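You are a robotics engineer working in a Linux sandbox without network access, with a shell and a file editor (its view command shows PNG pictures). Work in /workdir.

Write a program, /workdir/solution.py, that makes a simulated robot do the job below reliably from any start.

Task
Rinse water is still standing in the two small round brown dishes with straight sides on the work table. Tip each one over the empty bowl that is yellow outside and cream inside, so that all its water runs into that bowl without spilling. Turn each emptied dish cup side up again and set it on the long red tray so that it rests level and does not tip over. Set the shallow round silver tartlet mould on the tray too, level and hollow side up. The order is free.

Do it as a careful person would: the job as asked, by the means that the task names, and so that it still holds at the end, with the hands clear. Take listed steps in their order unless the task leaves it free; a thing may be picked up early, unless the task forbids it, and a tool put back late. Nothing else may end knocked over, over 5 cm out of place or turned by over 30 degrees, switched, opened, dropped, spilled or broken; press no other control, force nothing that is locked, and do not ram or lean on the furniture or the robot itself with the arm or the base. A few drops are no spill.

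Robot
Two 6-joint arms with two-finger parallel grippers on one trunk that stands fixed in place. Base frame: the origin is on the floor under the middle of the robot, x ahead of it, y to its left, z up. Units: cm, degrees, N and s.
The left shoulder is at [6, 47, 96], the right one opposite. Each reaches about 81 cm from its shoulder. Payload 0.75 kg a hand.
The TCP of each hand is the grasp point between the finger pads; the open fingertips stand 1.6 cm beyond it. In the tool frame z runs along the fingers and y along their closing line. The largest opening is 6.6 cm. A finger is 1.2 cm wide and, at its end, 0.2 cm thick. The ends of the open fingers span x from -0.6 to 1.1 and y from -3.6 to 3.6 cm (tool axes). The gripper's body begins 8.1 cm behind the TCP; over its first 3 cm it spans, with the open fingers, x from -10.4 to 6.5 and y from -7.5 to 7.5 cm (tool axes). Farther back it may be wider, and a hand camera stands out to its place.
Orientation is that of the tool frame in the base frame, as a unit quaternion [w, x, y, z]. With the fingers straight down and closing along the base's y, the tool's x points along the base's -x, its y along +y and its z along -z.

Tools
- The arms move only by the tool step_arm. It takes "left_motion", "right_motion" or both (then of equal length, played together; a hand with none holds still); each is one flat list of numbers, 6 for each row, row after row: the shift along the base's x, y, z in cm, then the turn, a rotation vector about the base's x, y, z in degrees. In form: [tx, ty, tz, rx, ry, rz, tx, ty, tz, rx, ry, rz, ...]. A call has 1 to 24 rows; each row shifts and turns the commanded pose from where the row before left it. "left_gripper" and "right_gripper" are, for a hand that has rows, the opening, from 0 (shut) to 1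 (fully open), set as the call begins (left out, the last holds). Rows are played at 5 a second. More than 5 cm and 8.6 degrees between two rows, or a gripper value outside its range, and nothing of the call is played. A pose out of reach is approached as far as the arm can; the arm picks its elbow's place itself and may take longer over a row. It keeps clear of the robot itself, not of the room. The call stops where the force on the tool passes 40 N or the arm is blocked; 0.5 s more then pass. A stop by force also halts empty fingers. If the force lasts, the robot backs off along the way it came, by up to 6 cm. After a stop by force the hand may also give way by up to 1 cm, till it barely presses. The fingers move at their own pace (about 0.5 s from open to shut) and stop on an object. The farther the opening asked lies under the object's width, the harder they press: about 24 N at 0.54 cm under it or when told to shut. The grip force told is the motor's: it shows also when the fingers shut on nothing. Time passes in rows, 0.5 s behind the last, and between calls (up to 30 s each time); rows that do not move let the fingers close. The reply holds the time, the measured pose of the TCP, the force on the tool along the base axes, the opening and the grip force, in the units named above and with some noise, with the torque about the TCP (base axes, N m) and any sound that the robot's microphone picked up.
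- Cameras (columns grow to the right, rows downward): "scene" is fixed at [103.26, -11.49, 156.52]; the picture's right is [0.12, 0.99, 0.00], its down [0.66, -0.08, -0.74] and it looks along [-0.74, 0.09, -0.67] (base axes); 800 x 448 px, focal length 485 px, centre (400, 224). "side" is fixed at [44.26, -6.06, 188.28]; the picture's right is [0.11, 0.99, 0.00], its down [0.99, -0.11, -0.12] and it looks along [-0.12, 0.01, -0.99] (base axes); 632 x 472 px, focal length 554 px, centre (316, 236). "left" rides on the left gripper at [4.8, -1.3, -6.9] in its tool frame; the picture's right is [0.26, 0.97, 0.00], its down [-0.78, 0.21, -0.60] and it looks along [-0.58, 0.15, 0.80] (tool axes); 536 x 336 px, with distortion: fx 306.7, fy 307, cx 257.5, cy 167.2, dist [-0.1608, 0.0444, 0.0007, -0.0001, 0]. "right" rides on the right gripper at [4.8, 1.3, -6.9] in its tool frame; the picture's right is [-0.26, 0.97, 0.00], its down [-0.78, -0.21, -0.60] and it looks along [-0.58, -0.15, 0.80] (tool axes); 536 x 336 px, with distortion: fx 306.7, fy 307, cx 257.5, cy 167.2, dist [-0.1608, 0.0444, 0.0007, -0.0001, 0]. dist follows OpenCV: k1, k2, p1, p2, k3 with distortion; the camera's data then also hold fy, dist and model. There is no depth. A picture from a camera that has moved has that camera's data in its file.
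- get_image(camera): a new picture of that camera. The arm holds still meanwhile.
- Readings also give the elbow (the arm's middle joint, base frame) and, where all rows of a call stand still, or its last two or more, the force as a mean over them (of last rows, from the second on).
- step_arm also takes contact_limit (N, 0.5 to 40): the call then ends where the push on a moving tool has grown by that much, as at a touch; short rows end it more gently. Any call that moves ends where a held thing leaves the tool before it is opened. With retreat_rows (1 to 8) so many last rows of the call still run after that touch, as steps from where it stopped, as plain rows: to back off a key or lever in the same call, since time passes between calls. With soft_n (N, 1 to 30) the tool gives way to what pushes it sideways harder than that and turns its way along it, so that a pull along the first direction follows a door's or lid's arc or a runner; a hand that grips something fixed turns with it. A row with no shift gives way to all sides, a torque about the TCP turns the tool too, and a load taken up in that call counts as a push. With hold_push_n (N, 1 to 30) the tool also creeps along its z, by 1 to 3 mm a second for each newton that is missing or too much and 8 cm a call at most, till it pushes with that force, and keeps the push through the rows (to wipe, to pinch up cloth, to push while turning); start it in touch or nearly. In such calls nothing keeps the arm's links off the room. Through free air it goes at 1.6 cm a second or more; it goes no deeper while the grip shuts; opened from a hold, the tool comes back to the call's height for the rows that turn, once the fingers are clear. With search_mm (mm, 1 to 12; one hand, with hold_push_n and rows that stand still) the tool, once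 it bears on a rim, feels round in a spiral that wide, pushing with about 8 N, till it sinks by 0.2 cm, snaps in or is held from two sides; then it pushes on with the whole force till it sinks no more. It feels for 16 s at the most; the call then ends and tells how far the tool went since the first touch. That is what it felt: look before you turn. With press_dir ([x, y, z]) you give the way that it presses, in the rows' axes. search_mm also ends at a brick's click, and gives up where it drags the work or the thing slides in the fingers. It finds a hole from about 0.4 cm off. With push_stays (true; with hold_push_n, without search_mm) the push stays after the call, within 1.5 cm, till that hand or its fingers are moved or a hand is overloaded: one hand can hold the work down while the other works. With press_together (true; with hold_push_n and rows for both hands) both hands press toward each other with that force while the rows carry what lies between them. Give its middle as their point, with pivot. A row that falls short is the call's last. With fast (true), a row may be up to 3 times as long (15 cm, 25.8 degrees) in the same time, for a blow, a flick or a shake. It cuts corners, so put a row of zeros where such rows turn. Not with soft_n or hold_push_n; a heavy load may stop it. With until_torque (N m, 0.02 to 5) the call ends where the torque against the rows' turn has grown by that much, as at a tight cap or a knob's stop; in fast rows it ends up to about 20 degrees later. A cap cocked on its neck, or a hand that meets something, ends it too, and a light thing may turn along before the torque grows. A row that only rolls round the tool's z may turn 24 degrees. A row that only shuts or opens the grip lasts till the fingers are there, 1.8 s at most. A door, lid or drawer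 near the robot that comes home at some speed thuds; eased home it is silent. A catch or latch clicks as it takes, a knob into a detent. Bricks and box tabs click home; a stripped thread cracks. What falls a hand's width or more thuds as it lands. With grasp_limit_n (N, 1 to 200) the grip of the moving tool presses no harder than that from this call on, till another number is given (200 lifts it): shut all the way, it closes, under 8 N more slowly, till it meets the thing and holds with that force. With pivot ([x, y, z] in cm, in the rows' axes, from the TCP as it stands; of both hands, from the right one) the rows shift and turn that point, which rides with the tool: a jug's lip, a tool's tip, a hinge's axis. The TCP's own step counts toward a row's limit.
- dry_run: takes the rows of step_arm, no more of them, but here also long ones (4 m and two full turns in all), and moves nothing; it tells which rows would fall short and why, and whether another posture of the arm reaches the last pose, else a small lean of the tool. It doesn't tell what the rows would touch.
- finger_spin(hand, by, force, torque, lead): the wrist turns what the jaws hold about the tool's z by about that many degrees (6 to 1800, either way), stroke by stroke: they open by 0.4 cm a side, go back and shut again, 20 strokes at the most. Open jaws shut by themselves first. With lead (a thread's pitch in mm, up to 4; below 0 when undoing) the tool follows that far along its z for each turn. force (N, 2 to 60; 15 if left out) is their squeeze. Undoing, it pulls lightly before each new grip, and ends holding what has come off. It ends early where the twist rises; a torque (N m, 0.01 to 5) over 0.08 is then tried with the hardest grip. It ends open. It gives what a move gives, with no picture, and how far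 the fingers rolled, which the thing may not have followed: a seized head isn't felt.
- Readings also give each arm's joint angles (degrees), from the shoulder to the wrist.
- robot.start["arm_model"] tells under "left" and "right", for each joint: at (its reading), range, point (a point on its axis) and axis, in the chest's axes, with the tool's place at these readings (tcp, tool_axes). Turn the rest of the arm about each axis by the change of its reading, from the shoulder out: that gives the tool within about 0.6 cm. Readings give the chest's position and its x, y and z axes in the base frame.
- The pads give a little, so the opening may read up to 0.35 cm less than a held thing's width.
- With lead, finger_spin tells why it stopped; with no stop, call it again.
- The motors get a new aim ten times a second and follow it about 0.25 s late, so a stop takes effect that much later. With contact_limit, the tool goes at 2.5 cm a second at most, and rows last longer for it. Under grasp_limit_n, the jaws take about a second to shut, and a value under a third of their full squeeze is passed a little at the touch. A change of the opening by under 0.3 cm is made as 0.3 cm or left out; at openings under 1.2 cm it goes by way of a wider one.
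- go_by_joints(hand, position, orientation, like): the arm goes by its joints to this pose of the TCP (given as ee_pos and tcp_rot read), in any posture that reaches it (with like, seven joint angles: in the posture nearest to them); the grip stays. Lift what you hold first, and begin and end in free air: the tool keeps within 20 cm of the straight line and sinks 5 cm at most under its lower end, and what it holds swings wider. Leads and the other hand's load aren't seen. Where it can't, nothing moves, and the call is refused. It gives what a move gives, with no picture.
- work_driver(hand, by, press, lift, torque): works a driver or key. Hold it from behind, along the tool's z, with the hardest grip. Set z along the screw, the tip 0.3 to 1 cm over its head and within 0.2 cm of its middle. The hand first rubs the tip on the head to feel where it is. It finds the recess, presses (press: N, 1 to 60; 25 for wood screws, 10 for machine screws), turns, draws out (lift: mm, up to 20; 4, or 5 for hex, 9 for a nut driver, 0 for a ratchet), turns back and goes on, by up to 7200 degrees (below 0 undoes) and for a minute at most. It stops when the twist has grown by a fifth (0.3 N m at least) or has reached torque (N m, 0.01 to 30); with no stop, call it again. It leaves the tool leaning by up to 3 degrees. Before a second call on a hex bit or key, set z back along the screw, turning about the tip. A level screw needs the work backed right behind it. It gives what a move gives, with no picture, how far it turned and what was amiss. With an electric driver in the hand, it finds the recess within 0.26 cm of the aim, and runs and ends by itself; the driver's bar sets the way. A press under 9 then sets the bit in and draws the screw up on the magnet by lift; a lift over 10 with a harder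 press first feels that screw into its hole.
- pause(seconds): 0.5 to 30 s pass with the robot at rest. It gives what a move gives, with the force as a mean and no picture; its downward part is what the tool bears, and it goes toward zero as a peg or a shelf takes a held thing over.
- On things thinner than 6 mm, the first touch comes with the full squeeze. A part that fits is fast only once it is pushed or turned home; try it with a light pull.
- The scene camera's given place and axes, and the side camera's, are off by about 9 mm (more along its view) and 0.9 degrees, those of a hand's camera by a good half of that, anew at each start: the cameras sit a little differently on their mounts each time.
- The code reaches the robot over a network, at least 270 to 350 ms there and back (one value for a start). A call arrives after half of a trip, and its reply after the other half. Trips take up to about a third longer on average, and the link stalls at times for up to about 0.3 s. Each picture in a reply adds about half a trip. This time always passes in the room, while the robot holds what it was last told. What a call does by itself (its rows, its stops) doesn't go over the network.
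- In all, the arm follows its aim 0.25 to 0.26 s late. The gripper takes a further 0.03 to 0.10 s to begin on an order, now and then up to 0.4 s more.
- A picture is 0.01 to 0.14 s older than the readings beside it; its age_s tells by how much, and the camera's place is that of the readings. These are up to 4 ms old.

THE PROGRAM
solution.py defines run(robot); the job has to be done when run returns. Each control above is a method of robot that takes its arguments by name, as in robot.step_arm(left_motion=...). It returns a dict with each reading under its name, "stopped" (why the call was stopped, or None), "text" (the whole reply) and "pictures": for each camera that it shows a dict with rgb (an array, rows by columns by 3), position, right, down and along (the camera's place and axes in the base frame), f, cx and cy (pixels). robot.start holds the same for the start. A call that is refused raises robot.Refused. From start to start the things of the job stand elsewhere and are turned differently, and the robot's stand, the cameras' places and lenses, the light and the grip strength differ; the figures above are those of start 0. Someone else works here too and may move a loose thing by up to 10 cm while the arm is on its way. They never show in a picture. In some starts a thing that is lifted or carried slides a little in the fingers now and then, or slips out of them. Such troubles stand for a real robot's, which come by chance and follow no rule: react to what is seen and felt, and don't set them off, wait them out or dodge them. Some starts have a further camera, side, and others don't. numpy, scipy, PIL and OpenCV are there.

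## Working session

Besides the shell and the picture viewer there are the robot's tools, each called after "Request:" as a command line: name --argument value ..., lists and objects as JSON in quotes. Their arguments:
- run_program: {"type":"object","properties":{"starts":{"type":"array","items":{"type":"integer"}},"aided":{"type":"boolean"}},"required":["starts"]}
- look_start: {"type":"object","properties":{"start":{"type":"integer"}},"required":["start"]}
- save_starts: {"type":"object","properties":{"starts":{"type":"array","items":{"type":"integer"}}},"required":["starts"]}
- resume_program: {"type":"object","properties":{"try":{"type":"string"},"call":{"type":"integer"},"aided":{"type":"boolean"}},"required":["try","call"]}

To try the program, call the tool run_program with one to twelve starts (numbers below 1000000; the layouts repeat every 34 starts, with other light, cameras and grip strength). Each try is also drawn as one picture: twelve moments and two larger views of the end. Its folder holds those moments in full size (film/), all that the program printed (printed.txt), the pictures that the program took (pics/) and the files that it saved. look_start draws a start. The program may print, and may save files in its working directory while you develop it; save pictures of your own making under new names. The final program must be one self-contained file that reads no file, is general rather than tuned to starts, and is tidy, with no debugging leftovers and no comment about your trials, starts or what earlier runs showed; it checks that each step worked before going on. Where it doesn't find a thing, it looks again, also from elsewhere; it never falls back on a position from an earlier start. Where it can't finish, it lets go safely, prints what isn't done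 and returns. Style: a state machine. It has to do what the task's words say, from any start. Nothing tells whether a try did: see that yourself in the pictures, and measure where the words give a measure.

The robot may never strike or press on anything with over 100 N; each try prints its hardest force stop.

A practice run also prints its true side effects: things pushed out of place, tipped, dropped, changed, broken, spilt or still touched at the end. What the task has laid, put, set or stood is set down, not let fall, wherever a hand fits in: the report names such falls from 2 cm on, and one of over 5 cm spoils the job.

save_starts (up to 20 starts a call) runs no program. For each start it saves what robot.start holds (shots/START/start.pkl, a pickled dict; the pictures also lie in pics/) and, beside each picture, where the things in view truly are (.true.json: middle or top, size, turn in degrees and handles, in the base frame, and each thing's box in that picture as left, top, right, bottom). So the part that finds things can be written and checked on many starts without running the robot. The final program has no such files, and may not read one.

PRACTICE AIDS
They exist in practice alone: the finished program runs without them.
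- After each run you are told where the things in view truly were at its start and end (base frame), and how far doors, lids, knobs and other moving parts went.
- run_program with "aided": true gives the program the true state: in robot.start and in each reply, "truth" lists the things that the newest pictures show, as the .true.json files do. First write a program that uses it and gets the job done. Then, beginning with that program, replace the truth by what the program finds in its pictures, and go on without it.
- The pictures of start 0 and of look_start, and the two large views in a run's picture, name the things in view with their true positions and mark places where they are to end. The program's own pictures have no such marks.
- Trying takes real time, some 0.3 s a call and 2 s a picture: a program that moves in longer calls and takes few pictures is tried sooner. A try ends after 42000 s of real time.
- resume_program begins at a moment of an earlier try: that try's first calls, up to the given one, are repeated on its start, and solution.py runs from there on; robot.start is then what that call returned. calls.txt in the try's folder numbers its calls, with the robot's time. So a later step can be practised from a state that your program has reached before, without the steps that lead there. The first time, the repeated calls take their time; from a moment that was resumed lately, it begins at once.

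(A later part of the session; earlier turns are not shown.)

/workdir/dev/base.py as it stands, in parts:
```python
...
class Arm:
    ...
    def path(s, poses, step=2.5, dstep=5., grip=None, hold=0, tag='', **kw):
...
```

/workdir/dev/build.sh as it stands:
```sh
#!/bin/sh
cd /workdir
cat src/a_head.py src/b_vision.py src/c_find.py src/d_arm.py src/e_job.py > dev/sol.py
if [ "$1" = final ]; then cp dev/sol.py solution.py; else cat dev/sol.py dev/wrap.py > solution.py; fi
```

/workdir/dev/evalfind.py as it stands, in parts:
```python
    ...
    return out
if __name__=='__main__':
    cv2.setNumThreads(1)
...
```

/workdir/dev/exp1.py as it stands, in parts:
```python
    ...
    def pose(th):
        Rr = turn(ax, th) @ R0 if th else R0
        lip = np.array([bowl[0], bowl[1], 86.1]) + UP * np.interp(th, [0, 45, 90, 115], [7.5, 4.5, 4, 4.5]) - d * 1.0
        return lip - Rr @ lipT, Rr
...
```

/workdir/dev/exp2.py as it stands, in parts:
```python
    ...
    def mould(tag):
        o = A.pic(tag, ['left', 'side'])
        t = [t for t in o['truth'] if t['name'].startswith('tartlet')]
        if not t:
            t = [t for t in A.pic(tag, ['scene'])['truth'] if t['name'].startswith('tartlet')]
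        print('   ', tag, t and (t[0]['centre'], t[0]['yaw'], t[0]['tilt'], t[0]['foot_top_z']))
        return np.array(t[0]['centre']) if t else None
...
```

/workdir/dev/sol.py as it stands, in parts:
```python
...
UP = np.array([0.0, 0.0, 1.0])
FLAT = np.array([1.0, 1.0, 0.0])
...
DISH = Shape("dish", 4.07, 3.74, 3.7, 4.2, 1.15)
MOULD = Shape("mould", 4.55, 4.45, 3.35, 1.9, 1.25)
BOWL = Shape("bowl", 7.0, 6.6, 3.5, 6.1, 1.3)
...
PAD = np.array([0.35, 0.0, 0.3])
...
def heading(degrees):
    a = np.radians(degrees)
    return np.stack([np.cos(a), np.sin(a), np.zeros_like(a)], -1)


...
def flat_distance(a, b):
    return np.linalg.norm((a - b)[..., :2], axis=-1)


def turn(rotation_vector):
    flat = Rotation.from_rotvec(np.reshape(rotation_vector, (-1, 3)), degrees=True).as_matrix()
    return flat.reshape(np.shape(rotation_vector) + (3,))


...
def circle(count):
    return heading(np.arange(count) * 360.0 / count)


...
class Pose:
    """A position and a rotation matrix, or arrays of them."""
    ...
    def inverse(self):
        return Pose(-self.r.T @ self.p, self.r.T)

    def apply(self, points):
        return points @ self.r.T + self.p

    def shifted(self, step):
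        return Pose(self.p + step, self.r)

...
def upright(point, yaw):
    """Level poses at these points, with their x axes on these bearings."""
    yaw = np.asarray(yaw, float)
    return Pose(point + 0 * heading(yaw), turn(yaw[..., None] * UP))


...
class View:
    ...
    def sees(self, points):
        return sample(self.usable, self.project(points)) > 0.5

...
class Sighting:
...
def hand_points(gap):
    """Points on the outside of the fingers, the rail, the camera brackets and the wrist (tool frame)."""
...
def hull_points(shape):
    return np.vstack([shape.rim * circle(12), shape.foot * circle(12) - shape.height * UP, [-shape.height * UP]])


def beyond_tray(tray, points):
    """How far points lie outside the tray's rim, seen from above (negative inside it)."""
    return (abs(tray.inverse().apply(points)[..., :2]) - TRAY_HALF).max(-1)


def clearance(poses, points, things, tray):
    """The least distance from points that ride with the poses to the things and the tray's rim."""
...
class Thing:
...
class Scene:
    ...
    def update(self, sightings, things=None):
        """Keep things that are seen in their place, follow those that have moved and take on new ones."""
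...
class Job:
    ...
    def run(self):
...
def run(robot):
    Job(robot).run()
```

```bash
cd /workdir; cat src/e_job.py
```

```text
# ---------------------------------------------------------------- what is on the table

@dataclass(eq=False)
class Thing:
    shape: Shape
    centre: np.ndarray
    wet: bool = False
    placed: bool = False
    lost: bool = False
    tries: int = 0
    pours: int = 0
    failed_ways: list = field(default_factory=list)
    measured_by: set = field(default_factory=set)

    def moved_to(self, centre):
        self.centre, self.lost, self.measured_by = centre, False, set()


class Scene:
    """The things and the tray, kept up to date from the fixed cameras."""

    def __init__(self, robot):
        self.robot = robot
        pictures = robot.start["pictures"]
        self.cameras = sorted((name for name in pictures if name not in ("left", "right")),
                              key=lambda name: pictures[name]["along"][2])
        self.offsets = {}
        self.anchors = 0
        self.things, self.empty_spots, self.tray = [], [], None

    @property
    def bowl(self):
        return next((t for t in self.things if t.shape is BOWL), None)

    def missing(self):
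        names = [shape.name for shape, count in WANTED.items()
                 if sum(t.shape is shape and not t.lost for t in self.things) < count]
        return names + ["tray"] * (self.tray is None)

    def on_tray(self, thing):
        return beyond_tray(self.tray, thing.centre) < -(thing.shape.foot + 0.8)

    def look(self, shapes=tuple(WANTED)):
        """Sightings and the tray from all fixed cameras. A camera is first brought in line with the others by the tray."""
        sightings, trays = [], []
        for name in self.cameras:
            picture = self.robot.get_image(camera=name)["pictures"][name]
            view = View(picture, self.offsets.get(name, 0.0))
            tray = find_tray(view)
            if name not in self.offsets and tray is not None:
                self.offsets[name] = trays[0].p - tray.p if trays else np.zeros(3)
                view, tray = View(picture, self.offsets[name]), tray.shifted(self.offsets[name])
            trays += [tray] * (tray is not None)
            sightings += find_vessels(view, shapes) if shapes else []
        if trays:
            self.tray = trays[0]
        return distinct(sightings)

    def taken(self, point, thing=None):
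        """Whether a known thing, other than this one, stands at the point."""
        return any(t is not thing and not t.lost and flat_distance(t.centre, point) < 5.5 for t in self.things)

    def trust(self, sighting):
        """A sighting's match over the least needed, less what a hand camera has failed to find at that spot."""
        misses = sum(flat_distance(sighting.pose.p, spot) < 4.0 for spot in self.empty_spots)
        return sighting.match / sighting.shape.least_match - 0.3 * misses

    def update(self, sightings, things=None):
        """Keep things that are seen in their place, follow those that have moved and take on new ones."""
        free = sorted((s for s in sightings if self.trust(s) > 1.0), key=self.trust, reverse=True)
        pending = list(self.things if things is None else things)
        for reach, trust in ((4.0, 1.0), (15.0, 1.2), (np.inf, 1.0)):
            for thing in [t for t in pending if t.lost or reach < np.inf]:
                near = next((s for s in free if s.shape is thing.shape and self.trust(s) > trust
                             and flat_distance(s.pose.p, thing.centre) < reach and not self.taken(s.pose.p, thing)), None)
                if near is not None:
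                    free.remove(near)
                    pending.remove(thing)
                    if thing.lost or not thing.measured_by or flat_distance(near.pose.p, thing.centre) > 2.5:
                        thing.moved_to(near.pose.p)
        for one in free if things is None else []:
            if sum(t.shape is one.shape for t in self.things) < WANTED[one.shape] and not self.taken(one.pose.p):
                self.things.append(Thing(one.shape, one.pose.p, wet=one.shape is DISH))

    def anchor(self, thing):
        """Correct the fixed cameras by a thing that a hand camera has just measured."""
        sightings = self.look()
        same = [s for s in sightings if s.shape is thing.shape
                and flat_distance(s.pose.p, thing.centre) < (3.0 if self.anchors else 8.0)]
        if same:
            self.anchors += 1
            shift = (thing.centre - same[0].pose.p) * FLAT * max(1 / self.anchors, 0.5)
            self.offsets = {name: offset + shift for name, offset in self.offsets.items()}
            self.tray = self.tray.shifted(shift)
            sightings = [Sighting(s.shape, s.pose.shifted(shift), s.match) for s in sightings if s is not same[0]]
            for other in self.things:
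                if not other.measured_by:
                    other.centre = other.centre + shift
        self.update(sightings, [t for t in self.things if t is not thing])


# ---------------------------------------------------------------- the job

class Job:
    """The state machine: each state is a method that does one step, checks it and returns the next state."""

    MOST_TRIES = 6
    MOST_TROUBLES = 14
    MOST_STEPS = 200

    def __init__(self, robot):
        self.robot = robot
        self.arms = [Arm(robot, side) for side in ("left", "right")]
        self.scene = Scene(robot)
        self.searches = self.troubles = 0
        self.arm = self.thing = self.planner = self.way = None
        self.grip = self.first_grip = self.standing = self.spot = None
        self.holding = False

    def run(self):
        state = self.survey
        for _ in range(self.MOST_STEPS):
            try:
                state = state()
            except (Halted, self.robot.Refused) as trouble:
                print(f"{state.__name__}: {trouble}")
                self.troubles += 1
                state = self.recover if self.troubles < self.MOST_TROUBLES else None
            if state is None:
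                break
        self.wind_up()

    # -- helpers

    def park(self, arm):
        if arm.parked:
            return
        try:
            arm.follow(Planner(arm, None, self.scene).route(arm.home), speed=20.0)
        except Halted:
            if arm.tool.p[2] < TABLE_Z + 13.0:
                arm.nudge(6.0 * UP + 4.0 * unit((arm.shoulder - arm.tool.p) * FLAT))
            arm.go_home_by_joints()

    def measure(self, thing, rotation, reach):
        """Look at a standing thing with the hand camera until it is seen well; returns its pose and the view."""
        arm, nearest = self.arm, LOOK_DISTANCE[thing.shape]
        distance = nearest
        for _ in range(5):
            sight = arm.viewpoint(rotation, thing.centre, distance)
            if arm.strain(sight) >= IMPOSSIBLE:
                break
            arm.follow(Planner(arm, None, self.scene).route(sight), gap=FULL_GAP, rest=2)
            view = arm.look()
            found = [s for s in find_vessels(view, (thing.shape,), close=True)
                     if flat_distance(s.pose.p, thing.centre) < reach and not self.scene.taken(s.pose.p, thing)]
            if not found and distance > nearest:
                break
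            if not found:
                distance = nearest + 12.0
                continue
            pose = max(found, key=lambda s: s.match - 0.06 * flat_distance(s.pose.p, thing.centre)).pose
            if pose.tilt < LEVEL:
                pose = arm.learn_lean(pose)
            well_seen = distance == nearest and flat_distance(pose.p, thing.centre) < 2.5
            thing.centre, distance = pose.p, nearest
            if well_seen:
                thing.measured_by.add(arm.side)
                return pose, view
        thing.lost = True
        self.scene.empty_spots.append(thing.centre)
        raise Halted(f"the {thing.shape.name} is not where it was seen")

    def check_hold(self):
        """Make sure that the thing is still pinched, and measure how it sits in the fingers now."""
        arm, shape = self.arm, self.thing.shape
        view = arm.look()
        pose, match = fit_pinched(view, shape, arm.tool @ self.grip.inverse(), arm.tool, near=True)
        slid = fit_pinched(view, shape, arm.tool @ self.first_grip.inverse(), arm.tool, near=False)
        if slid[1] > match + 0.2:
            pose, match = slid
        if arm.gap > 1.6 or (arm.gap < 0.08 and (shape is DISH or match < 1.7)):
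            self.holding = False
            raise Halted(f"the {shape.name} is not in the fingers")
        if match > shape.least_match:
            along_wall = unit(np.cross(pose.axis, arm.tool.apply(PAD) - pose.p))
            frame = Pose(pose.p, np.column_stack([np.cross(along_wall, pose.axis), along_wall, pose.axis]))
            self.grip = frame.inverse() @ arm.tool

    def carry(self, pose):
        speed = 9.0 if self.thing.wet else 12.0
        self.arm.follow(self.planner.route(pose @ self.grip, self.grip), speed, 2.8 * speed, rest=1)

    def tip(self, tilt, turn_speed, rest=0):
        """Turn the held dish about its lip, over the bowl, from its present tilt to this one."""
        now = (self.arm.aim @ self.grip.inverse()).tilt
        tilts = np.linspace(now, tilt, int(abs(tilt - now) / 4.0) + 2)[1:]
        yaw = bearing(self.spot.r[:, 0])
        path = [pouring(self.scene.bowl.centre, yaw, t) @ self.grip for t in tilts]
        self.arm.follow(path, 8.0, turn_speed, rest=rest)

    def set_down(self, pose):
        """Lower the held thing onto what is under this pose and let go."""
        arm, goal = self.arm, pose @ self.grip
        arm.nudge((goal.p - arm.tool.p) * FLAT + (goal.p[2] + 1.3 - arm.aim.p[2]) * UP, speed=3.0)
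        if not arm.feel_down(goal.p[2] - 2.0):
            raise Halted("nothing bears the thing where it is to stand")
        self.let_go()

    def let_go(self):
        arm = self.arm
        arm.nudge(0.6 * UP)
        self.thing.moved_to((arm.tool @ self.grip.inverse()).p)
        self.holding = False
        arm.set_gap(PICK_GAPS[self.thing.shape])
        self.withdraw()

    def withdraw(self):
        arm = self.arm
        arm.nudge(arm.tool.p - 5.0 * arm.tool.axis + 2.0 * UP - arm.aim.p, speed=6.0)

    # -- states

    def survey(self):
        """Look over the table and go on with whatever is left to do."""
        scene = self.scene
        scene.update(scene.look())
        if scene.missing() and self.searches < 4:
            return self.search
        if scene.tray is None:
            return None
        for thing in scene.things:
            thing.placed = thing.placed and scene.on_tray(thing)
        bowl_known = scene.bowl is not None and not scene.bowl.lost
        todo = [t for t in scene.things if t.shape is not BOWL and not t.placed and not t.lost
                and t.tries < self.MOST_TRIES and (bowl_known or not t.wet)]
        if todo:
            self.thing = min(todo, key=lambda t: (t.tries > 3, t.shape is DISH, t is not self.thing, -t.centre[1]))
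            return self.plan
        return None if all(arm.parked for arm in self.arms) else self.clear_hands

    def clear_hands(self):
        for arm in self.arms:
            self.park(arm)
        return self.survey

    def search(self):
        """Take the arms out of the cameras' way; if that is not enough, sweep the table with the hand cameras."""
        self.searches += 1
        for arm in self.arms:
            self.park(arm)
        self.scene.update(self.scene.look())
        for arm in self.arms:
            for swing, radius in ((-10.0, 30.0), (25.0, 34.0), (55.0, 36.0), (40.0, 46.0), (5.0, 42.0)):
                if not self.scene.missing():
                    break
                yaw = -swing * np.sign(arm.shoulder[1])
                arm.follow([upright(arm.shoulder + radius * heading(yaw) + 13 * UP, yaw) @ FINGERS_DOWN],
                           gap=FULL_GAP, rest=2)
                view = arm.look()
                self.scene.update(find_vessels(view, close=True))
                if self.scene.tray is None:
                    self.scene.tray = find_tray(view)
            self.park(arm)
        return self.survey

    def plan(self):
        """Choose the arm and the grip that suit the whole way from the table to the tray."""
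        thing, costs = self.thing, {}
        thing.tries += 1
        for way in product(self.arms, (-1, 1), LEANS[thing.shape]):
            arm, side, lean = way
            planner, grip = Planner(arm, thing, self.scene), rim_grip(thing.shape, side, lean)
            costs[way] = planner.pick(grip)[0] + 0.03 * lean + 0.7 * thing.failed_ways.count(way)
            if costs[way] < IMPOSSIBLE:
                costs[way] += planner.place(grip)[0] + (planner.pour(grip)[0] if thing.wet else 0.0)
        self.way = min(costs, key=costs.get)
        if costs[self.way] >= IMPOSSIBLE:
            print(f"neither arm has a way to handle the {thing.shape.name}")
            thing.tries += 2
            return self.survey
        self.arm, side, lean = self.way
        self.planner, self.grip = Planner(self.arm, thing, self.scene), rim_grip(thing.shape, side, lean)
        for arm in self.arms:
            if arm is not self.arm:
                self.park(arm)
        return self.sight_bowl if thing.wet and self.arm.side not in self.scene.bowl.measured_by else self.approach

    def sight_bowl(self):
        """Measure the bowl with the camera of the hand that will pour into it."""
        bowl = self.scene.bowl
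        self.measure(bowl, (pouring(bowl.centre, self.planner.pour(self.grip)[1], 0.0) @ self.grip).r, 16.0)
        self.scene.anchor(bowl)
        return self.approach

    def approach(self):
        """Measure the thing from close by, with the hand turned as it will grasp."""
        thing = self.thing
        before = thing.centre
        yaw = self.planner.pick(self.grip)[1]
        pose, _ = self.measure(thing, (upright(thing.centre, yaw) @ self.grip).r, 16.0)
        self.scene.anchor(thing)
        if flat_distance(thing.centre, before) > 3.0:
            thing.tries -= 1
            return self.plan
        lean = shortest_turn(UP, pose.axis) if pose.tilt >= LEVEL else np.eye(3)
        self.standing = Pose(thing.centre, lean @ turn(yaw * UP))
        return self.line_up

    def line_up(self):
        """Bring the fingertips just above the wall, and correct their place by the hand camera."""
        arm, shape = self.arm, self.thing.shape
        back = Pose(np.array([0.0, 0.0, -STANDOFFS[shape]]))
        goal = self.standing @ self.grip @ back
        arm.follow([goal.shifted(-3.0 * goal.axis), goal], speed=8.0, gap=PICK_GAPS[shape] + 1.2, rest=2)
        for _ in range(3):
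            pose, match = fit_standing(arm.look(), shape, self.standing, 0.5, 0.5, 1.5)
            if match < 1.25 * shape.least_match or np.linalg.norm(pose.p - self.standing.p) > 2.0:
                break
            self.standing = Pose(pose.p, self.standing.r)
            miss = (self.standing @ self.grip @ back).p - arm.tool.p
            if abs(miss @ goal.r[:, 1]) < 0.7:
                return self.grasp
            arm.nudge(miss)
        self.withdraw()
        raise Halted(f"the {shape.name} has left its place")

    def grasp(self):
        """Lower the fingers astride the wall and shut them. Beside the low mould, a finger feels for the table."""
        arm, shape = self.arm, self.thing.shape
        goal = self.standing @ self.grip
        arm.nudge(goal.p - arm.tool.p, gap=PICK_GAPS[shape])
        miss = goal.p - arm.tool.p
        if shape is DISH and miss[2] < -1.0 and arm.force[2] > 12.0:
            self.withdraw()
            raise Halted("a finger has met the dish's rim")
        if np.linalg.norm(miss * FLAT) > 0.35:
            arm.nudge(miss * FLAT)
        if shape is MOULD:
            arm.feel_down(goal.p[2] - 0.7)
        arm.set_gap(0.0)
        self.holding, self.first_grip = True, self.grip
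        self.check_hold()
        return self.lift

    def lift(self):
        """Lift the thing a little and see that it has come along."""
        self.arm.nudge((self.arm.tool.p[2] + CARRY_HEIGHT - self.arm.aim.p[2]) * UP)
        self.check_hold()
        return self.over_bowl if self.thing.wet else self.over_tray

    def over_bowl(self):
        """Hold the dish over the bowl, and make sure that the bowl is still there."""
        bowl = self.scene.bowl
        for _ in range(4):
            cost, yaw = self.planner.pour(self.grip)
            if cost >= IMPOSSIBLE:
                raise Halted("the bowl is out of this arm's reach")
            before = bowl.centre
            self.spot = pouring(bowl.centre, yaw, 0.0)
            self.carry(self.spot)
            self.check_hold()
            self.scene.update(self.scene.look((BOWL,)), [bowl])
            if flat_distance(bowl.centre, before) < 1.0:
                return self.pour
        raise Halted("the bowl does not stay in one place")

    def pour(self):
        """Tip the dish slowly about its lip, let it drain and turn it back."""
        self.tip(18.0, 16.0)
        self.check_hold()
        self.tip(68.0, 11.0)
        self.check_hold()
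        self.tip(FULL_TILT, 16.0, rest=10)
        self.thing.pours += 1
        self.thing.wet = (self.arm.tool @ self.grip.inverse()).tilt < 95.0 and self.thing.pours < 3
        self.tip(0.0, 28.0)
        self.check_hold()
        return self.over_bowl if self.thing.wet else self.over_tray

    def over_tray(self):
        """Hold the thing level over a free place on the tray, and make sure that the tray is still there."""
        for _ in range(4):
            cost, self.spot = self.planner.place(self.grip)
            if cost >= IMPOSSIBLE:
                raise Halted("no free place on the tray is in this arm's reach")
            before = self.scene.tray
            self.carry(self.spot.shifted(3.5 * UP))
            self.check_hold()
            self.scene.look(())
            if flat_distance(self.scene.tray.p, before.p) < 1.5:
                return self.place
        raise Halted("the tray does not stay in one place")

    def place(self):
        self.arm.follow([self.spot.shifted(3.0 * UP) @ self.grip], speed=4.0)
        self.set_down(self.spot)
        return self.inspect

    def inspect(self):
        """See from close by that the thing stands level on the tray's floor, and that a dish is empty."""
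        thing = self.thing
        pose, view = self.measure(thing, self.arm.aim.r, 8.0)
        thing.wet = thing.pours == 1 and holds_water(view, pose)
        thing.placed = pose.tilt < LEVEL and self.scene.on_tray(thing) and not thing.wet
        return self.survey

    def recover(self):
        """After trouble: put back what is still held, or else open the fingers and rise, then look again."""
        arm = self.arm
        if arm is None:
            return self.survey
        self.thing.failed_ways.append(self.way)
        if self.holding:
            self.check_hold()
            if (arm.aim @ self.grip.inverse()).tilt > 25.0 and self.thing.pours + self.thing.wet:
                self.tip(0.0, 28.0)
            self.carry(self.standing.shifted(3.0 * UP))
            self.set_down(self.standing)
        elif arm.gap < 1.7 or arm.tool.p[2] < TABLE_Z + 7.0:
            arm.set_gap(max(arm.gap, PICK_GAPS[self.thing.shape]))
            self.withdraw()
        self.park(arm)
        return self.survey

    def wind_up(self):
        """Set down what is still held, clear the hands and say what is left undone."""
        try:
            if self.holding:
                self.arm.feel_down(TABLE_Z)
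                self.let_go()
            for arm in self.arms:
                self.park(arm)
        except (Halted, self.robot.Refused) as trouble:
            print(f"the hands could not be cleared: {trouble}")
        undone = [f"the {name} was not found" for name in self.scene.missing()]
        undone += [f"a {t.shape.name} is not {'emptied' if t.wet else 'on the tray'}"
                   for t in self.scene.things if t.shape is not BOWL and not t.placed]
        print("Not done: " + "; ".join(undone) if undone else "Done: both dishes are emptied and on the tray with the mould.")


def run(robot):
    Job(robot).run()
```

```bash
cd /workdir; export OMP_NUM_THREADS=1 OPENBLAS_NUM_THREADS=1; ls runs shots | head -120 | tr '\n' ' '; ls runs/009_start5; cat dev/evalplan.py dev/moves.py dev/calls.py dev/slides.py; python -c "
import pickle,json
s=pickle.load(open('shots/0/start.pkl','rb'))
print(s.keys())
print(json.load(open('shots/0/pics/000_scene.true.json')) if 0 else '')
import glob; f=glob.glob('shots/0/**/*.true.json',recursive=True); print(f); print(json.dumps(json.load(open(f[0])))[:2500])
"; df -h /workdir | tail -1
```

```text
runs: 003_start0 004_start0 008_start0 009_start1 009_start2 009_start3 009_start4 009_start5 009_start6 009_start7 009_start9  shots: 0 1 10 100 101 102 1020 1021 1022 1023 1024 1025 1026 1027 1028 1029 103 1030 1031 1032 1033 1034 1035 1036 1037 1038 1039 104 105 106 107 108 109 11 110 111 112 113 114 115 116 117 118 119 12 13 14 15 16 17 18 19 2 20 21 22 23 24 25 26 27 28 29 3 30 31 32 33 34 35 36 37 38 39 4 5 50040 50041 50042 50043 50044 50045 50046 50047 50048 50049 50050 50051 50052 50053 50054 50055 50056 50057 50058 50059 6 7 8 9 calls.txt
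film
film.png
fits.pkl
log.pkl
pics
printed.txt
solution.py
import sys, json, pickle, time
sys.path.insert(0,'dev')
from sol import *
class Rb: pass
for i in range(34):
    rb=Rb(); rb.start=pickle.load(open(f'shots/{i}/start.pkl','rb'))
    T=json.load(open(f'shots/{i}/pics/000_scene.true.json'))['things']
    job=Job(rb); sc=job.scene
    for t in T:
        sh={'ramekin':DISH,'tartlet mould':MOULD,'yellow prep bowl':BOWL}.get(t['name'])
        if sh: sc.things.append(Thing(sh,np.array([*t['centre'][:2],80+sh.height]),wet=sh is DISH))
        if t['name']=='serving tray': sc.tray=upright(np.array([*t['centre'][:2],80.]),90.)
    line=''; t0=time.time()
    for th in sorted([t for t in sc.things if t.shape is not BOWL],key=lambda t:t.shape is DISH):
        O=[]
        for arm,side,lean in product(job.arms,(-1,1),LEANS[th.shape]):
            pl,g=Planner(arm,th,sc),rim_grip(th.shape,side,lean)
            a=pl.pick(g)
            if a[0]>100: continue
            b=pl.pour(g) if th.wet else (0,0); c=pl.place(g)
            O.append((a[0]+b[0]+c[0]+.03*lean,arm.side[0],side,lean,a,b,c))
        o=min(O,key=lambda o:o[0]); th.centre=o[6][1].p
        line+=f"| {o[1]}{o[2]:+d} {o[3]:.0f} pk {o[4][0]:.1f}@{o[4][1]:.0f} po {o[5][0]:.1f}@{o[5][1]:.0f} pl {o[6][0]:.1f} ({th.centre[0]:.0f},{th.centre[1]:.0f}) "
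    print(i,line)
print(time.time()-t0)
import sys, pickle, numpy as np
for run in sys.argv[1:]:
    log=pickle.load(open(run+'/log.pkl','rb')); last={}
    print('==',run)
    for i,(n,k,o,tag) in enumerate(log):
        if o.get('stopped'): print(i,tag,'STOP',o['stopped'][:75])
        for l in o['text'].split('\n'):
            if 'out of reach' in l and i<330 or 'sound' in l or 'heard' in l: print(i,tag,l[:200])
        for t in o.get('truth') or []:
            if t['name'] not in ('serving tray','yellow prep bowl'): continue
            c=np.array(t['centre'])
            if t['name'] in last and np.linalg.norm(c-last[t['name']][0])>0.25: print(i,tag,t['name'],(c-last[t['name']][0]).round(1),'tilt',t['tilt'],'since',last[t['name']][1])
            if t['name'] not in last or np.linalg.norm(c-last[t['name']][0])>0.25: last[t['name']]=[c,i]
            last[t['name']][1]=i
import sys, pickle, numpy as np
log=pickle.load(open(sys.argv[1]+'/log.pkl','rb')); a,b=int(sys.argv[2]),int(sys.argv[3])
for i in range(a,b+1):
    n,k,o,tag=log[i]
    if n!='step_arm': print(i,tag,n,k); continue
    s='left' if 'left_motion' in k else 'right'; m=np.reshape(k[s+'_motion'],(-1,6))
    tr=[(t['name'][:3],t['centre'],t['tilt']) for t in o.get('truth') or [] if t['name'].startswith(sys.argv[4] if len(sys.argv)>4 else '#')]
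    print(i,tag,s[0],f"t{o['t']}",len(m),m.sum(0).round(1),o[s+'_ee_pos'],'F',o[s+'_wrist_force'],'g',o[s+'_finger_gap'],o[s+'_finger_force'],'q',np.round(o[s+'_joint angles']).astype(int),tr,(o['stopped'] or '')[:60])
import sys, pickle, numpy as np
from scipy.spatial.transform import Rotation as R
for run in sys.argv[1:]:
    log=pickle.load(open(run+'/log.pkl','rb')); line=''
    for i,(n,k,o,tag) in enumerate(log):
        if n!='step_arm': continue
        s='left' if 'left_motion' in k else 'right'
        if k.get(s+'_gripper')==0: 
            if line: print(line)
            line=f'{run[-7:]} {s[0]} #{i}'; t0=o['t']; on=True; prev=None
        if not line or not on: continue
        if k.get(s+'_gripper',0)>0 or tag=='place': on=False; continue
        p=np.array(o[s+'_ee_pos']); w,x,y,z=o[s+'_tcp_rot']; r=R.from_quat([x,y,z,w]).as_matrix()
        T=[t for t in o['truth'] if t['name'][:3] in('ram','tar')]
        if not T: continue
        t=min(T,key=lambda t:np.linalg.norm(t['centre']-p)); d=(t['centre']-p)@r
        if prev is None: line+=' '+t['name'][:3]+str(d.round(1))
        else: line+=f" |{tag[:6]} {o['t']-t0:.0f}s {d[2]-prev[2]:+.1f} g{o[s+'_finger_gap']:.2f}"
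        prev=d if prev is None else prev
    print(line)
dict_keys(['stopped', 'text', 't', 'left_ee_pos', 'left_tcp_rot', 'left_wrist_force', 'left_ft_torque', 'left_finger_gap', 'left_finger_force', 'left_joint angles', 'left_elbow', 'right_ee_pos', 'right_tcp_rot', 'right_wrist_force', 'right_ft_torque', 'right_finger_gap', 'right_finger_force', 'right_joint angles', 'right_elbow', 'chest position', 'chest axes', 'pictures', 'arm_model'])

['shots/0/pics/000_side.true.json', 'shots/0/pics/000_scene.true.json', 'shots/0/pics/000_right.true.json', 'shots/0/pics/000_left.true.json']
{"time_s": 0.0, "things": [{"name": "ramekin", "centre": [36.7, 16.4, 82.1], "size": [8.2, 8.2, 4.2], "yaw": 91.0, "tilt": 0, "foot_top_z": [80.0, 84.2], "box": [408, 230, 452, 272]}, {"name": "yellow prep bowl", "centre": [36.0, 0.0, 83.1], "size": [14.0, 13.3, 6.1], "yaw": 90.0, "tilt": 0, "foot_top_z": [80.0, 86.1], "box": [307, 218, 382, 294]}, {"name": "serving tray", "centre": [54.0, 3.5, 81.4], "size": [19.0, 50.0, 2.8], "yaw": -180.0, "tilt": 0, "foot_top_z": [80.0, 82.8], "box": [237, 287, 510, 415]}, {"name": "ramekin", "centre": [43.9, -30.7, 82.1], "size": [8.2, 8.2, 4.2], "yaw": -96.0, "tilt": 0, "foot_top_z": [80.0, 84.2], "box": [163, 295, 209, 339]}, {"name": "tartlet mould", "centre": [36.9, 31.3, 81.0], "size": [9.2, 8.0, 1.9], "yaw": -76.0, "tilt": 0, "foot_top_z": [80.0, 81.9], "box": [481, 221, 527, 268]}]}
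/dev/vda        252G  2.9G   79G   4% /
```

```bash
cd /workdir; export OMP_NUM_THREADS=1 OPENBLAS_NUM_THREADS=1
cat > dev/mock.py <<'EOF'
"""Logic test: ideal kinematics, vision replaced by truth, troubles injected."""
import sys, json, pickle, time, io, contextlib
sys.path.insert(0,'dev')
import numpy as np
import sol
from sol import *
class Refused(Exception): pass
class Obj:
    def __init__(s,shape,p): s.shape=shape; s.pose=Pose(np.array(p,float)); s.wet=shape is DISH; s.held=None
class Mock:
    Refused=Refused
    def __init__(s,i,trouble,seed):
        s.start=pickle.load(open(f'shots/{i}/start.pkl','rb')); s.rng=np.random.default_rng(seed)
        T=json.load(open(f'shots/{i}/pics/000_scene.true.json'))['things']; s.objs=[]
        for t in T:
            sh={'ramekin':DISH,'tartlet mould':MOULD,'yellow prep bowl':BOWL}.get(t['name'])
            if sh: s.objs.append(Obj(sh,[*t['centre'][:2],80+sh.height]))
            if t['name']=='serving tray': s.tray=upright(np.array([*t['centre'][:2],80.]),90.)
        s.cmd={};s.act={};s.gap={};s.F={}
        for a in('left','right'):
            w,x,y,z=s.start[a+'_tcp_rot']; s.cmd[a]=s.act[a]=Pose(np.array(s.start[a+'_ee_pos']),Rotation.from_quat([x,y,z,w]).as_matrix()); s.gap[a]=6.6; s.F[a]=0.
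        s.t=0; s.calls=0; s.trouble=dict(trouble); s.events=[]; s.least=9; s.high=0; s.pics=0
    def floor(s,p): return 80.4 if beyond_tray(s.tray,p)<0 else 80.
    def reply(s,stopped=None):
        s.calls+=1; s.t+=0.4
        o=dict(stopped=stopped,text='',t=s.t)
        for a in s.cmd:
            x,y,z,w=Rotation.from_matrix(s.act[a].r).as_quat()
            o.update({a+'_ee_pos':s.act[a].p.tolist(),a+'_tcp_rot':[w,x,y,z],a+'_finger_gap':s.gap[a],a+'_wrist_force':[0,0,s.F[a]]})
        return o
    def drop(s,o):
        low=o.pose.apply(hull_points(o.shape))[:,2].min()-s.floor(o.pose.p); s.events.append(f'let {o.shape.name} fall {low:.1f}') if low>1.2 else 0
        o.held=None; o.pose=Pose(o.pose.p*FLAT+(s.floor(o.pose.p)+o.shape.height)*UP)
    def step_arm(s,**k):
        a='left' if 'left_motion' in k else 'right'; rows=np.reshape(k[a+'_motion'],(-1,6))
        assert 1<=len(rows)<=24 and np.linalg.norm(rows[:,:3],axis=1).max()<5 and np.linalg.norm(rows[:,3:],axis=1).max()<8.6, rows
        held=next((o for o in s.objs if o.held and o.held[0]==a),None)
        g=k.get(a+'_gripper')
        if g is not None:
            assert 0<=g<=1
            s.gap[a]=g*6.6
            if held and g>0.1: s.drop(held); held=None
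            if g==0 and not held:
                pad=s.act[a].apply(PAD)
                for o in s.objs:
                    if o.shape is not BOWL and abs(flat_distance(pad,o.pose.p)-o.shape.rim)<1.2 and pad[2]<o.pose.p[2]+1.2: o.held=(a,s.act[a].inverse()@o.pose); held=o
            if held: s.gap[a]=0.4
        for r in rows:
            s.t+=.2; c=s.cmd[a]=Pose(s.cmd[a].p+r[:3],turn(r[3:])@s.cmd[a].r)
            tips=c.apply(hand_points(s.gap[a])); pen=80-tips[:,2].min()
            if held: pen=max(pen,s.floor((c@held.held[1]).p)-(c@held.held[1]).apply(hull_points(held.shape))[:,2].min())
            pen=max(pen,0); s.act[a]=c.shifted(pen*UP); s.F[a]=25*pen
            pts=hand_points(s.gap[a])
            if held:
                held.pose=s.act[a]@held.held[1]; pts=np.vstack([pts,held.held[1].apply(hull_points(held.shape))])
                if held.wet and held.pose.tilt>25:
                    lip=held.pose.apply(DISH.rim*circle(36)); lip=lip[lip[:,2].argmin()]; b=next(o for o in s.objs if o.shape is BOWL)
                    if flat_distance(lip,b.pose.p)>4 and 'spill' not in s.events: s.events.append('spill')
                    if held.pose.tilt>95: held.wet=False
            oth=[Thing(o.shape,o.pose.p) for o in s.objs if o is not held and (held or flat_distance(o.pose.p,c.p)>10 or o.shape is BOWL)]
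            cl=float(clearance(s.act[a],pts,oth,s.tray)); s.least=min(s.least,cl)
            if held and s.trouble.get('slip') and s.rng.random()<0.004:
                s.trouble['slip']-=1; s.events.append('SLIP'); s.drop(held); s.gap[a]=0; s.cmd[a]=s.act[a]; return s.reply('the held thing left the tool')
            if s.trouble.get('stop') and s.rng.random()<0.002:
                s.trouble['stop']-=1; s.events.append('STOP'+('h' if held else '')); s.cmd[a]=s.act[a]; return s.reply('force')
            if s.trouble.get('move') and s.rng.random()<0.003:
                o=s.objs[s.rng.integers(4)]
                for _ in range(50):
                    p=o.pose.p+heading(s.rng.uniform(0,360))*s.rng.uniform(4,10)
                    if not o.held and beyond_tray(s.tray,o.pose.p)>0 and p[0]>30 and beyond_tray(s.tray,p)>o.shape.rim+1 and all(flat_distance(p,q.pose.p)>o.shape.rim+q.shape.rim+1 for q in s.objs if q is not o) and all(flat_distance(o.pose.p,t.p)>14 for t in s.act.values()):
                        o.pose=Pose(p); s.trouble['move']-=1; s.events.append('MOVE '+o.shape.name); break
        s.t+=.5
        return s.reply()
    def go_by_joints(s,hand,position,orientation,like=None):
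        w,x,y,z=orientation; s.cmd[hand]=s.act[hand]=Pose(np.array(position),Rotation.from_quat([x,y,z,w]).as_matrix()); return s.reply()
    def get_image(s,camera):
        s.pics+=1; o=s.reply(); p=dict(s.start['pictures'][camera])
        if camera in s.act:
            w,x,y,z=s.start[camera+'_tcp_rot']; T=s.act[camera]@Pose(np.array(s.start[camera+'_ee_pos']),Rotation.from_quat([x,y,z,w]).as_matrix()).inverse()
            p['position']=T.apply(np.array(p['position']))
            for n in('right','down','along'): p[n]=T.r@p[n]
        o['pictures']={camera:p}; return o
W={}
def near(shape,pose): return min((o for o in W['r'].objs if o.shape is shape),key=lambda o:np.linalg.norm(o.pose.p-pose.p))
sol.find_vessels=lambda view,shapes=(BOWL,MOULD,DISH),close=False:[Sighting(o.shape,o.pose,2.2) for o in W['r'].objs if o.shape in shapes and not o.held and view.sees(o.pose.p[None])[0]]
sol.find_tray=lambda view:W['r'].tray
sol.mount_error=lambda *a:(np.zeros(3),0.9)
sol.holds_water=lambda view,pose:near(DISH,pose).wet
def fs(view,shape,pose,*a):
    o=near(shape,pose); return (o.pose,2.2) if np.linalg.norm(o.pose.p-pose.p)<2 else (pose,0.5)
sol.fit_standing=fs
def fp(view,shape,pose,tool,near):
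    o=globals()['near'](shape,pose); return (o.pose,2.2) if np.linalg.norm(o.pose.p-pose.p)<2 else (pose,0.5)
sol.fit_pinched=fp
if __name__=='__main__':
    trouble=eval(sys.argv[1])
    for i in eval(sys.argv[2]):
        r=W['r']=Mock(i%34,trouble,i); t0=time.time(); buf=io.StringIO()
        with contextlib.redirect_stdout(buf): sol.run(r)
        ok=all(beyond_tray(r.tray,o.pose.p)<-o.shape.rim and not o.wet and not o.held for o in r.objs if o.shape is not BOWL)
        print(i,'OK' if ok else 'FAIL',f't {r.t:.0f} calls {r.calls} pics {r.pics} least {r.least:.1f} cpu {time.time()-t0:.0f}',r.events,buf.getvalue().replace('Done: both dishes are emptied and on the tray with the mould.','').strip().replace('\n',' | ')[:400],flush=True)
EOF
sh dev/build.sh; (timeout 550 python dev/mock.py '{}' 'range(0,17)' > /tmp/m1 2>&1 & timeout 550 python dev/mock.py '{}' 'range(17,34)' > /tmp/m2 2>&1; wait); cat /tmp/m1 /tmp/m2
```

```text
0 OK t 199 calls 130 pics 58 least 1.1 cpu 2 [] 
1 OK t 193 calls 126 pics 55 least 1.1 cpu 2 [] 
2 OK t 201 calls 130 pics 58 least 1.1 cpu 2 [] 
3 OK t 200 calls 130 pics 58 least 1.1 cpu 2 [] 
4 OK t 201 calls 130 pics 58 least 1.1 cpu 1 [] 
5 OK t 201 calls 130 pics 58 least 1.1 cpu 1 [] 
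6 OK t 192 calls 126 pics 55 least 1.1 cpu 2 [] 
7 OK t 201 calls 130 pics 58 least 1.1 cpu 1 [] 
8 OK t 201 calls 130 pics 58 least 1.1 cpu 2 [] 
9 OK t 200 calls 130 pics 58 least 1.1 cpu 2 [] 
10 OK t 200 calls 130 pics 58 least 1.1 cpu 2 [] 
11 OK t 201 calls 130 pics 58 least 1.1 cpu 2 [] 
12 OK t 198 calls 130 pics 58 least 1.1 cpu 2 [] 
13 OK t 199 calls 130 pics 58 least 1.0 cpu 2 [] 
14 OK t 202 calls 130 pics 58 least 1.1 cpu 1 [] 
15 OK t 195 calls 126 pics 55 least 1.0 cpu 2 [] 
16 OK t 198 calls 130 pics 58 least 1.0 cpu 1 [] 
17 OK t 199 calls 130 pics 58 least 1.1 cpu 2 [] 
18 OK t 199 calls 130 pics 58 least 1.1 cpu 2 [] 
19 OK t 200 calls 130 pics 58 least 1.0 cpu 2 [] 
20 OK t 196 calls 130 pics 58 least 1.0 cpu 2 [] 
21 OK t 200 calls 130 pics 58 least 1.1 cpu 2 [] 
22 OK t 199 calls 130 pics 58 least 1.1 cpu 2 [] 
23 OK t 200 calls 130 pics 58 least 1.1 cpu 1 [] 
24 OK t 194 calls 126 pics 55 least 1.1 cpu 2 [] 
25 OK t 199 calls 130 pics 58 least 1.1 cpu 2 [] 
26 OK t 199 calls 130 pics 58 least 1.1 cpu 1 [] 
27 OK t 193 calls 126 pics 55 least 1.1 cpu 2 [] 
28 OK t 193 calls 126 pics 55 least 1.1 cpu 2 [] 
29 OK t 199 calls 130 pics 58 least 1.0 cpu 2 [] 
30 OK t 202 calls 130 pics 58 least 1.1 cpu 2 [] 
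31 OK t 201 calls 130 pics 58 least 1.1 cpu 2 [] 
32 OK t 198 calls 130 pics 58 least 1.1 cpu 2 [] 
33 OK t 198 calls 130 pics 58 least 1.1 cpu 1 [] 
```

```bash
cd /workdir; export OMP_NUM_THREADS=1 OPENBLAS_NUM_THREADS=1
(timeout 550 python dev/mock.py "{'slip':2,'stop':2}" 'range(0,34)' > /tmp/m1 2>&1 & timeout 550 python dev/mock.py "{'move':2}" 'range(0,34)' > /tmp/m2 2>&1; wait); cut -c1-330 /tmp/m1; cut -c1-250 /tmp/m2
```

```text
0 FAIL t 367 calls 249 pics 127 least 1.1 cpu 4 ['SLIP', 'let dish fall 8.2', 'SLIP', 'let dish fall 9.4', 'STOP', 'STOP'] pour: the held thing left the tool | recover: the dish is not in the fingers | approach: the dish is not where it was seen | over_bowl: the held thing left the tool | recover: the dish is not in the fingers 
1 FAIL t 331 calls 224 pics 113 least 1.1 cpu 2 ['SLIP', 'let dish fall 8.2'] pour: the held thing left the tool | recover: the dish is not in the fingers | approach: the dish is not where it was seen | Not done: the dish was not found; a dish is not emptied
2 FAIL t 400 calls 267 pics 126 least 0.9 cpu 3 ['SLIP', 'SLIP', 'let dish fall 8.9', 'STOP'] place: the held thing left the tool | approach: the mould is not where it was seen | pour: the held thing left the tool | recover: the dish is not in the fingers | approach: the dish is not where it was seen | search: force | Not done: 
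3 FAIL t 391 calls 263 pics 127 least 0.9 cpu 3 ['STOP', 'STOP', 'SLIP', 'let dish fall 10.1'] approach: force | inspect: force | pour: the held thing left the tool | recover: the dish is not in the fingers | approach: the dish is not where it was seen | Not done: the dish was not found; a dish is not on the tray
4 OK t 326 calls 212 pics 96 least 1.1 cpu 3 ['SLIP', 'let dish fall 1.3', 'STOPh', 'SLIP', 'let dish fall 4.1'] place: the held thing left the tool | recover: the dish is not in the fingers | approach: the dish is not where it was seen | over_tray: force | over_tray: the held thing left the tool | recover: the dish is not in th
5 FAIL t 417 calls 276 pics 131 least 1.0 cpu 3 ['STOP', 'SLIP', 'STOPh', 'SLIP', 'let dish fall 8.5'] line_up: force | grasp: the held thing left the tool | over_tray: force | pour: the held thing left the tool | recover: the dish is not in the fingers | approach: the dish is not where it was seen | Not done: the dish was not f
6 FAIL t 427 calls 282 pics 132 least 1.1 cpu 3 ['STOPh', 'STOPh', 'SLIP', 'let dish fall 11.2'] over_bowl: force | pour: force | pour: the held thing left the tool | recover: the dish is not in the fingers | approach: the dish is not where it was seen | Not done: the dish was not found; a dish is not emptied
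7 OK t 201 calls 130 pics 58 least 1.1 cpu 1 [] 
8 OK t 201 calls 130 pics 58 least 1.1 cpu 2 [] 
9 FAIL t 392 calls 259 pics 127 least 1.1 cpu 2 ['STOPh', 'SLIP', 'let dish fall 8.1'] pour: force | pour: the held thing left the tool | recover: the dish is not in the fingers | approach: the dish is not where it was seen | Not done: the dish was not found; a dish is not emptied
10 FAIL t 422 calls 275 pics 134 least 1.1 cpu 3 ['SLIP', 'let dish fall 7.9', 'STOPh', 'SLIP'] pour: the held thing left the tool | recover: the dish is not in the fingers | approach: the dish is not where it was seen | pour: force | grasp: the held thing left the tool | Not done: the dish was not found; a dish is not on the tr
11 OK t 201 calls 130 pics 58 least 1.1 cpu 2 [] 
12 OK t 292 calls 189 pics 84 least 1.1 cpu 3 ['STOPh', 'SLIP', 'let dish fall 6.0'] pour: force | over_tray: the held thing left the tool | recover: the dish is not in the fingers | approach: the dish is not where it was seen
13 OK t 320 calls 204 pics 87 least -0.5 cpu 2 ['SLIP', 'SLIP', 'let mould fall 6.8', 'STOP', 'STOPh'] grasp: the held thing left the tool | over_tray: the held thing left the tool | recover: the mould is not in the fingers | pour: force
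14 FAIL t 406 calls 266 pics 136 least 1.1 cpu 3 ['SLIP', 'let dish fall 11.2', 'SLIP', 'let dish fall 1.3'] pour: the held thing left the tool | recover: the dish is not in the fingers | approach: the dish is not where it was seen | place: the held thing left the tool | recover: the dish is not in the fingers | approach: the di
15 FAIL t 362 calls 243 pics 122 least 1.0 cpu 3 ['SLIP', 'let dish fall 3.8', 'STOP', 'SLIP', 'let dish fall 11.1'] lift: the held thing left the tool | recover: the dish is not in the fingers | line_up: force | pour: the held thing left the tool | recover: the dish is not in the fingers | approach: the dish is not where it was
16 OK t 256 calls 168 pics 76 least 1.0 cpu 2 ['SLIP', 'STOP'] place: the held thing left the tool | recover: the dish is not in the fingers | approach: the dish is not where it was seen | approach: force
17 OK t 369 calls 240 pics 92 least 0.6 cpu 2 ['SLIP', 'STOPh', 'SLIP', 'STOP'] place: the held thing left the tool | approach: the mould is not where it was seen | place: force | recover: the held thing left the tool | grasp: force
18 FAIL t 311 calls 213 pics 108 least 1.1 cpu 2 ['STOPh', 'SLIP', 'let dish fall 8.3', 'STOP'] pour: force | recover: the held thing left the tool | recover: the dish is not in the fingers | approach: the dish is not where it was seen | search: force | Not done: the dish was not found; a dish is not emptied
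19 OK t 200 calls 130 pics 58 least 1.0 cpu 2 [] 
20 FAIL t 315 calls 217 pics 109 least 1.0 cpu 2 ['SLIP', 'let dish fall 9.8'] over_bowl: the held thing left the tool | recover: the dish is not in the fingers | approach: the dish is not where it was seen | Not done: the dish was not found; a dish is not emptied
21 OK t 240 calls 159 pics 73 least -0.4 cpu 2 ['STOP', 'STOPh', 'SLIP', 'let dish fall 6.4'] approach: force | place: force | recover: the held thing left the tool | recover: the dish is not in the fingers
22 FAIL t 310 calls 211 pics 106 least 1.1 cpu 2 ['SLIP', 'let dish fall 10.8', 'STOP'] pour: the held thing left the tool | recover: the dish is not in the fingers | approach: the dish is not where it was seen | search: force | Not done: the dish was not found; a dish is not emptied
23 OK t 241 calls 156 pics 66 least 1.1 cpu 2 ['STOPh'] pour: force
24 FAIL t 360 calls 239 pics 119 least 1.1 cpu 3 ['SLIP', 'let dish fall 8.9', 'SLIP', 'let dish fall 2.3'] pour: the held thing left the tool | recover: the dish is not in the fingers | approach: the dish is not where it was seen | lift: the held thing left the tool | recover: the dish is not in the fingers | Not done: the dish
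25 FAIL t 310 calls 211 pics 105 least 1.1 cpu 2 ['STOP', 'SLIP', 'let dish fall 9.0', 'STOP'] pour: the held thing left the tool | recover: the dish is not in the fingers | approach: the dish is not where it was seen | search: force | Not done: the dish was not found; a dish is not on the tray
26 FAIL t 365 calls 249 pics 119 least 1.0 cpu 2 ['STOPh', 'SLIP', 'let dish fall 8.8'] lift: force | pour: the held thing left the tool | recover: the dish is not in the fingers | approach: the dish is not where it was seen | Not done: the dish was not found; a dish is not emptied
27 OK t 193 calls 126 pics 55 least 1.1 cpu 1 [] 
28 FAIL t 322 calls 217 pics 113 least 1.1 cpu 2 ['STOPh', 'SLIP', 'let dish fall 8.2', 'SLIP', 'let dish fall 9.8'] pour: force | recover: the held thing left the tool | recover: the dish is not in the fingers | approach: the dish is not where it was seen | pour: the held thing left the tool | recover: the dish is not in the fi
29 OK t 270 calls 176 pics 75 least 0.9 cpu 2 ['STOP', 'STOP'] inspect: force | grasp: force
30 OK t 244 calls 160 pics 74 least 1.1 cpu 2 ['SLIP', 'let dish fall 2.4'] place: the held thing left the tool | recover: the dish is not in the fingers | approach: the dish is not where it was seen
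31 OK t 287 calls 185 pics 82 least 1.1 cpu 2 ['STOP', 'STOPh', 'SLIP', 'SLIP', 'let dish fall 5.6'] line_up: force | over_bowl: force | recover: the held thing left the tool | recover: the dish is not in the fingers | over_bowl: the held thing left the tool | recover: the dish is not in the fingers
32 OK t 238 calls 155 pics 66 least 1.1 cpu 2 ['STOPh'] pour: force
33 OK t 214 calls 138 pics 62 least 1.1 cpu 2 ['STOP', 'STOP'] sight_bowl: force | sight_bowl: force
0 OK t 202 calls 131 pics 58 least 1.1 cpu 2 ['MOVE bowl'] 
1 OK t 198 calls 130 pics 58 least 1.1 cpu 2 ['MOVE bowl'] 
2 OK t 201 calls 130 pics 58 least 1.1 cpu 2 [] 
3 OK t 200 calls 130 pics 58 least 1.1 cpu 1 ['MOVE dish'] 
4 OK t 201 calls 130 pics 58 least 1.1 cpu 1 [] 
5 OK t 204 calls 131 pics 58 least 1.1 cpu 1 ['MOVE dish', 'MOVE dish'] 
6 OK t 192 calls 126 pics 55 least 1.1 cpu 2 [] 
7 OK t 201 calls 130 pics 58 least 1.1 cpu 1 [] 
8 OK t 201 calls 130 pics 58 least 1.1 cpu 1 [] 
9 OK t 203 calls 134 pics 61 least 1.1 cpu 1 ['MOVE bowl'] 
10 OK t 200 calls 130 pics 58 least 1.1 cpu 1 [] 
11 OK t 205 calls 133 pics 59 least 1.1 cpu 1 ['MOVE bowl'] 
12 OK t 201 calls 130 pics 58 least 1.1 cpu 1 ['MOVE bowl', 'MOVE dish'] 
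13 OK t 209 calls 136 pics 62 least 1.1 cpu 2 ['MOVE mould', 'MOVE dish'] 
14 OK t 201 calls 130 pics 58 least 1.1 cpu 2 ['MOVE dish'] 
15 OK t 195 calls 126 pics 55 least 1.0 cpu 2 [] 
16 OK t 198 calls 130 pics 58 least 1.0 cpu 1 [] 
17 OK t 201 calls 131 pics 58 least 1.1 cpu 2 ['MOVE dish', 'MOVE dish'] 
18 OK t 199 calls 130 pics 58 least 1.1 cpu 2 ['MOVE dish'] 
19 OK t 200 calls 130 pics 58 least 1.0 cpu 2 [] 
20 OK t 196 calls 130 pics 58 least 1.0 cpu 2 ['MOVE dish'] 
21 OK t 201 calls 131 pics 58 least 1.1 cpu 2 ['MOVE bowl'] 
22 OK t 199 calls 130 pics 58 least 1.1 cpu 2 [] 
23 OK t 200 calls 130 pics 58 least 1.1 cpu 1 [] 
24 OK t 194 calls 126 pics 55 least 1.1 cpu 1 ['MOVE bowl'] 
25 OK t 199 calls 130 pics 58 least 1.1 cpu 1 [] 
26 OK t 193 calls 126 pics 55 least 1.1 cpu 2 ['MOVE dish'] 
27 OK t 193 calls 126 pics 55 least 1.1 cpu 2 [] 
28 OK t 194 calls 126 pics 55 least 1.1 cpu 2 ['MOVE dish'] 
29 OK t 204 calls 135 pics 61 least -1.3 cpu 1 ['MOVE bowl'] 
30 OK t 202 calls 130 pics 58 least 1.1 cpu 1 [] 
31 OK t 201 calls 130 pics 58 least 1.1 cpu 1 [] 
32 OK t 198 calls 130 pics 58 least 1.1 cpu 1 ['MOVE dish'] 
33 OK t 198 calls 130 pics 58 least 1.1 cpu 1 [] 
```

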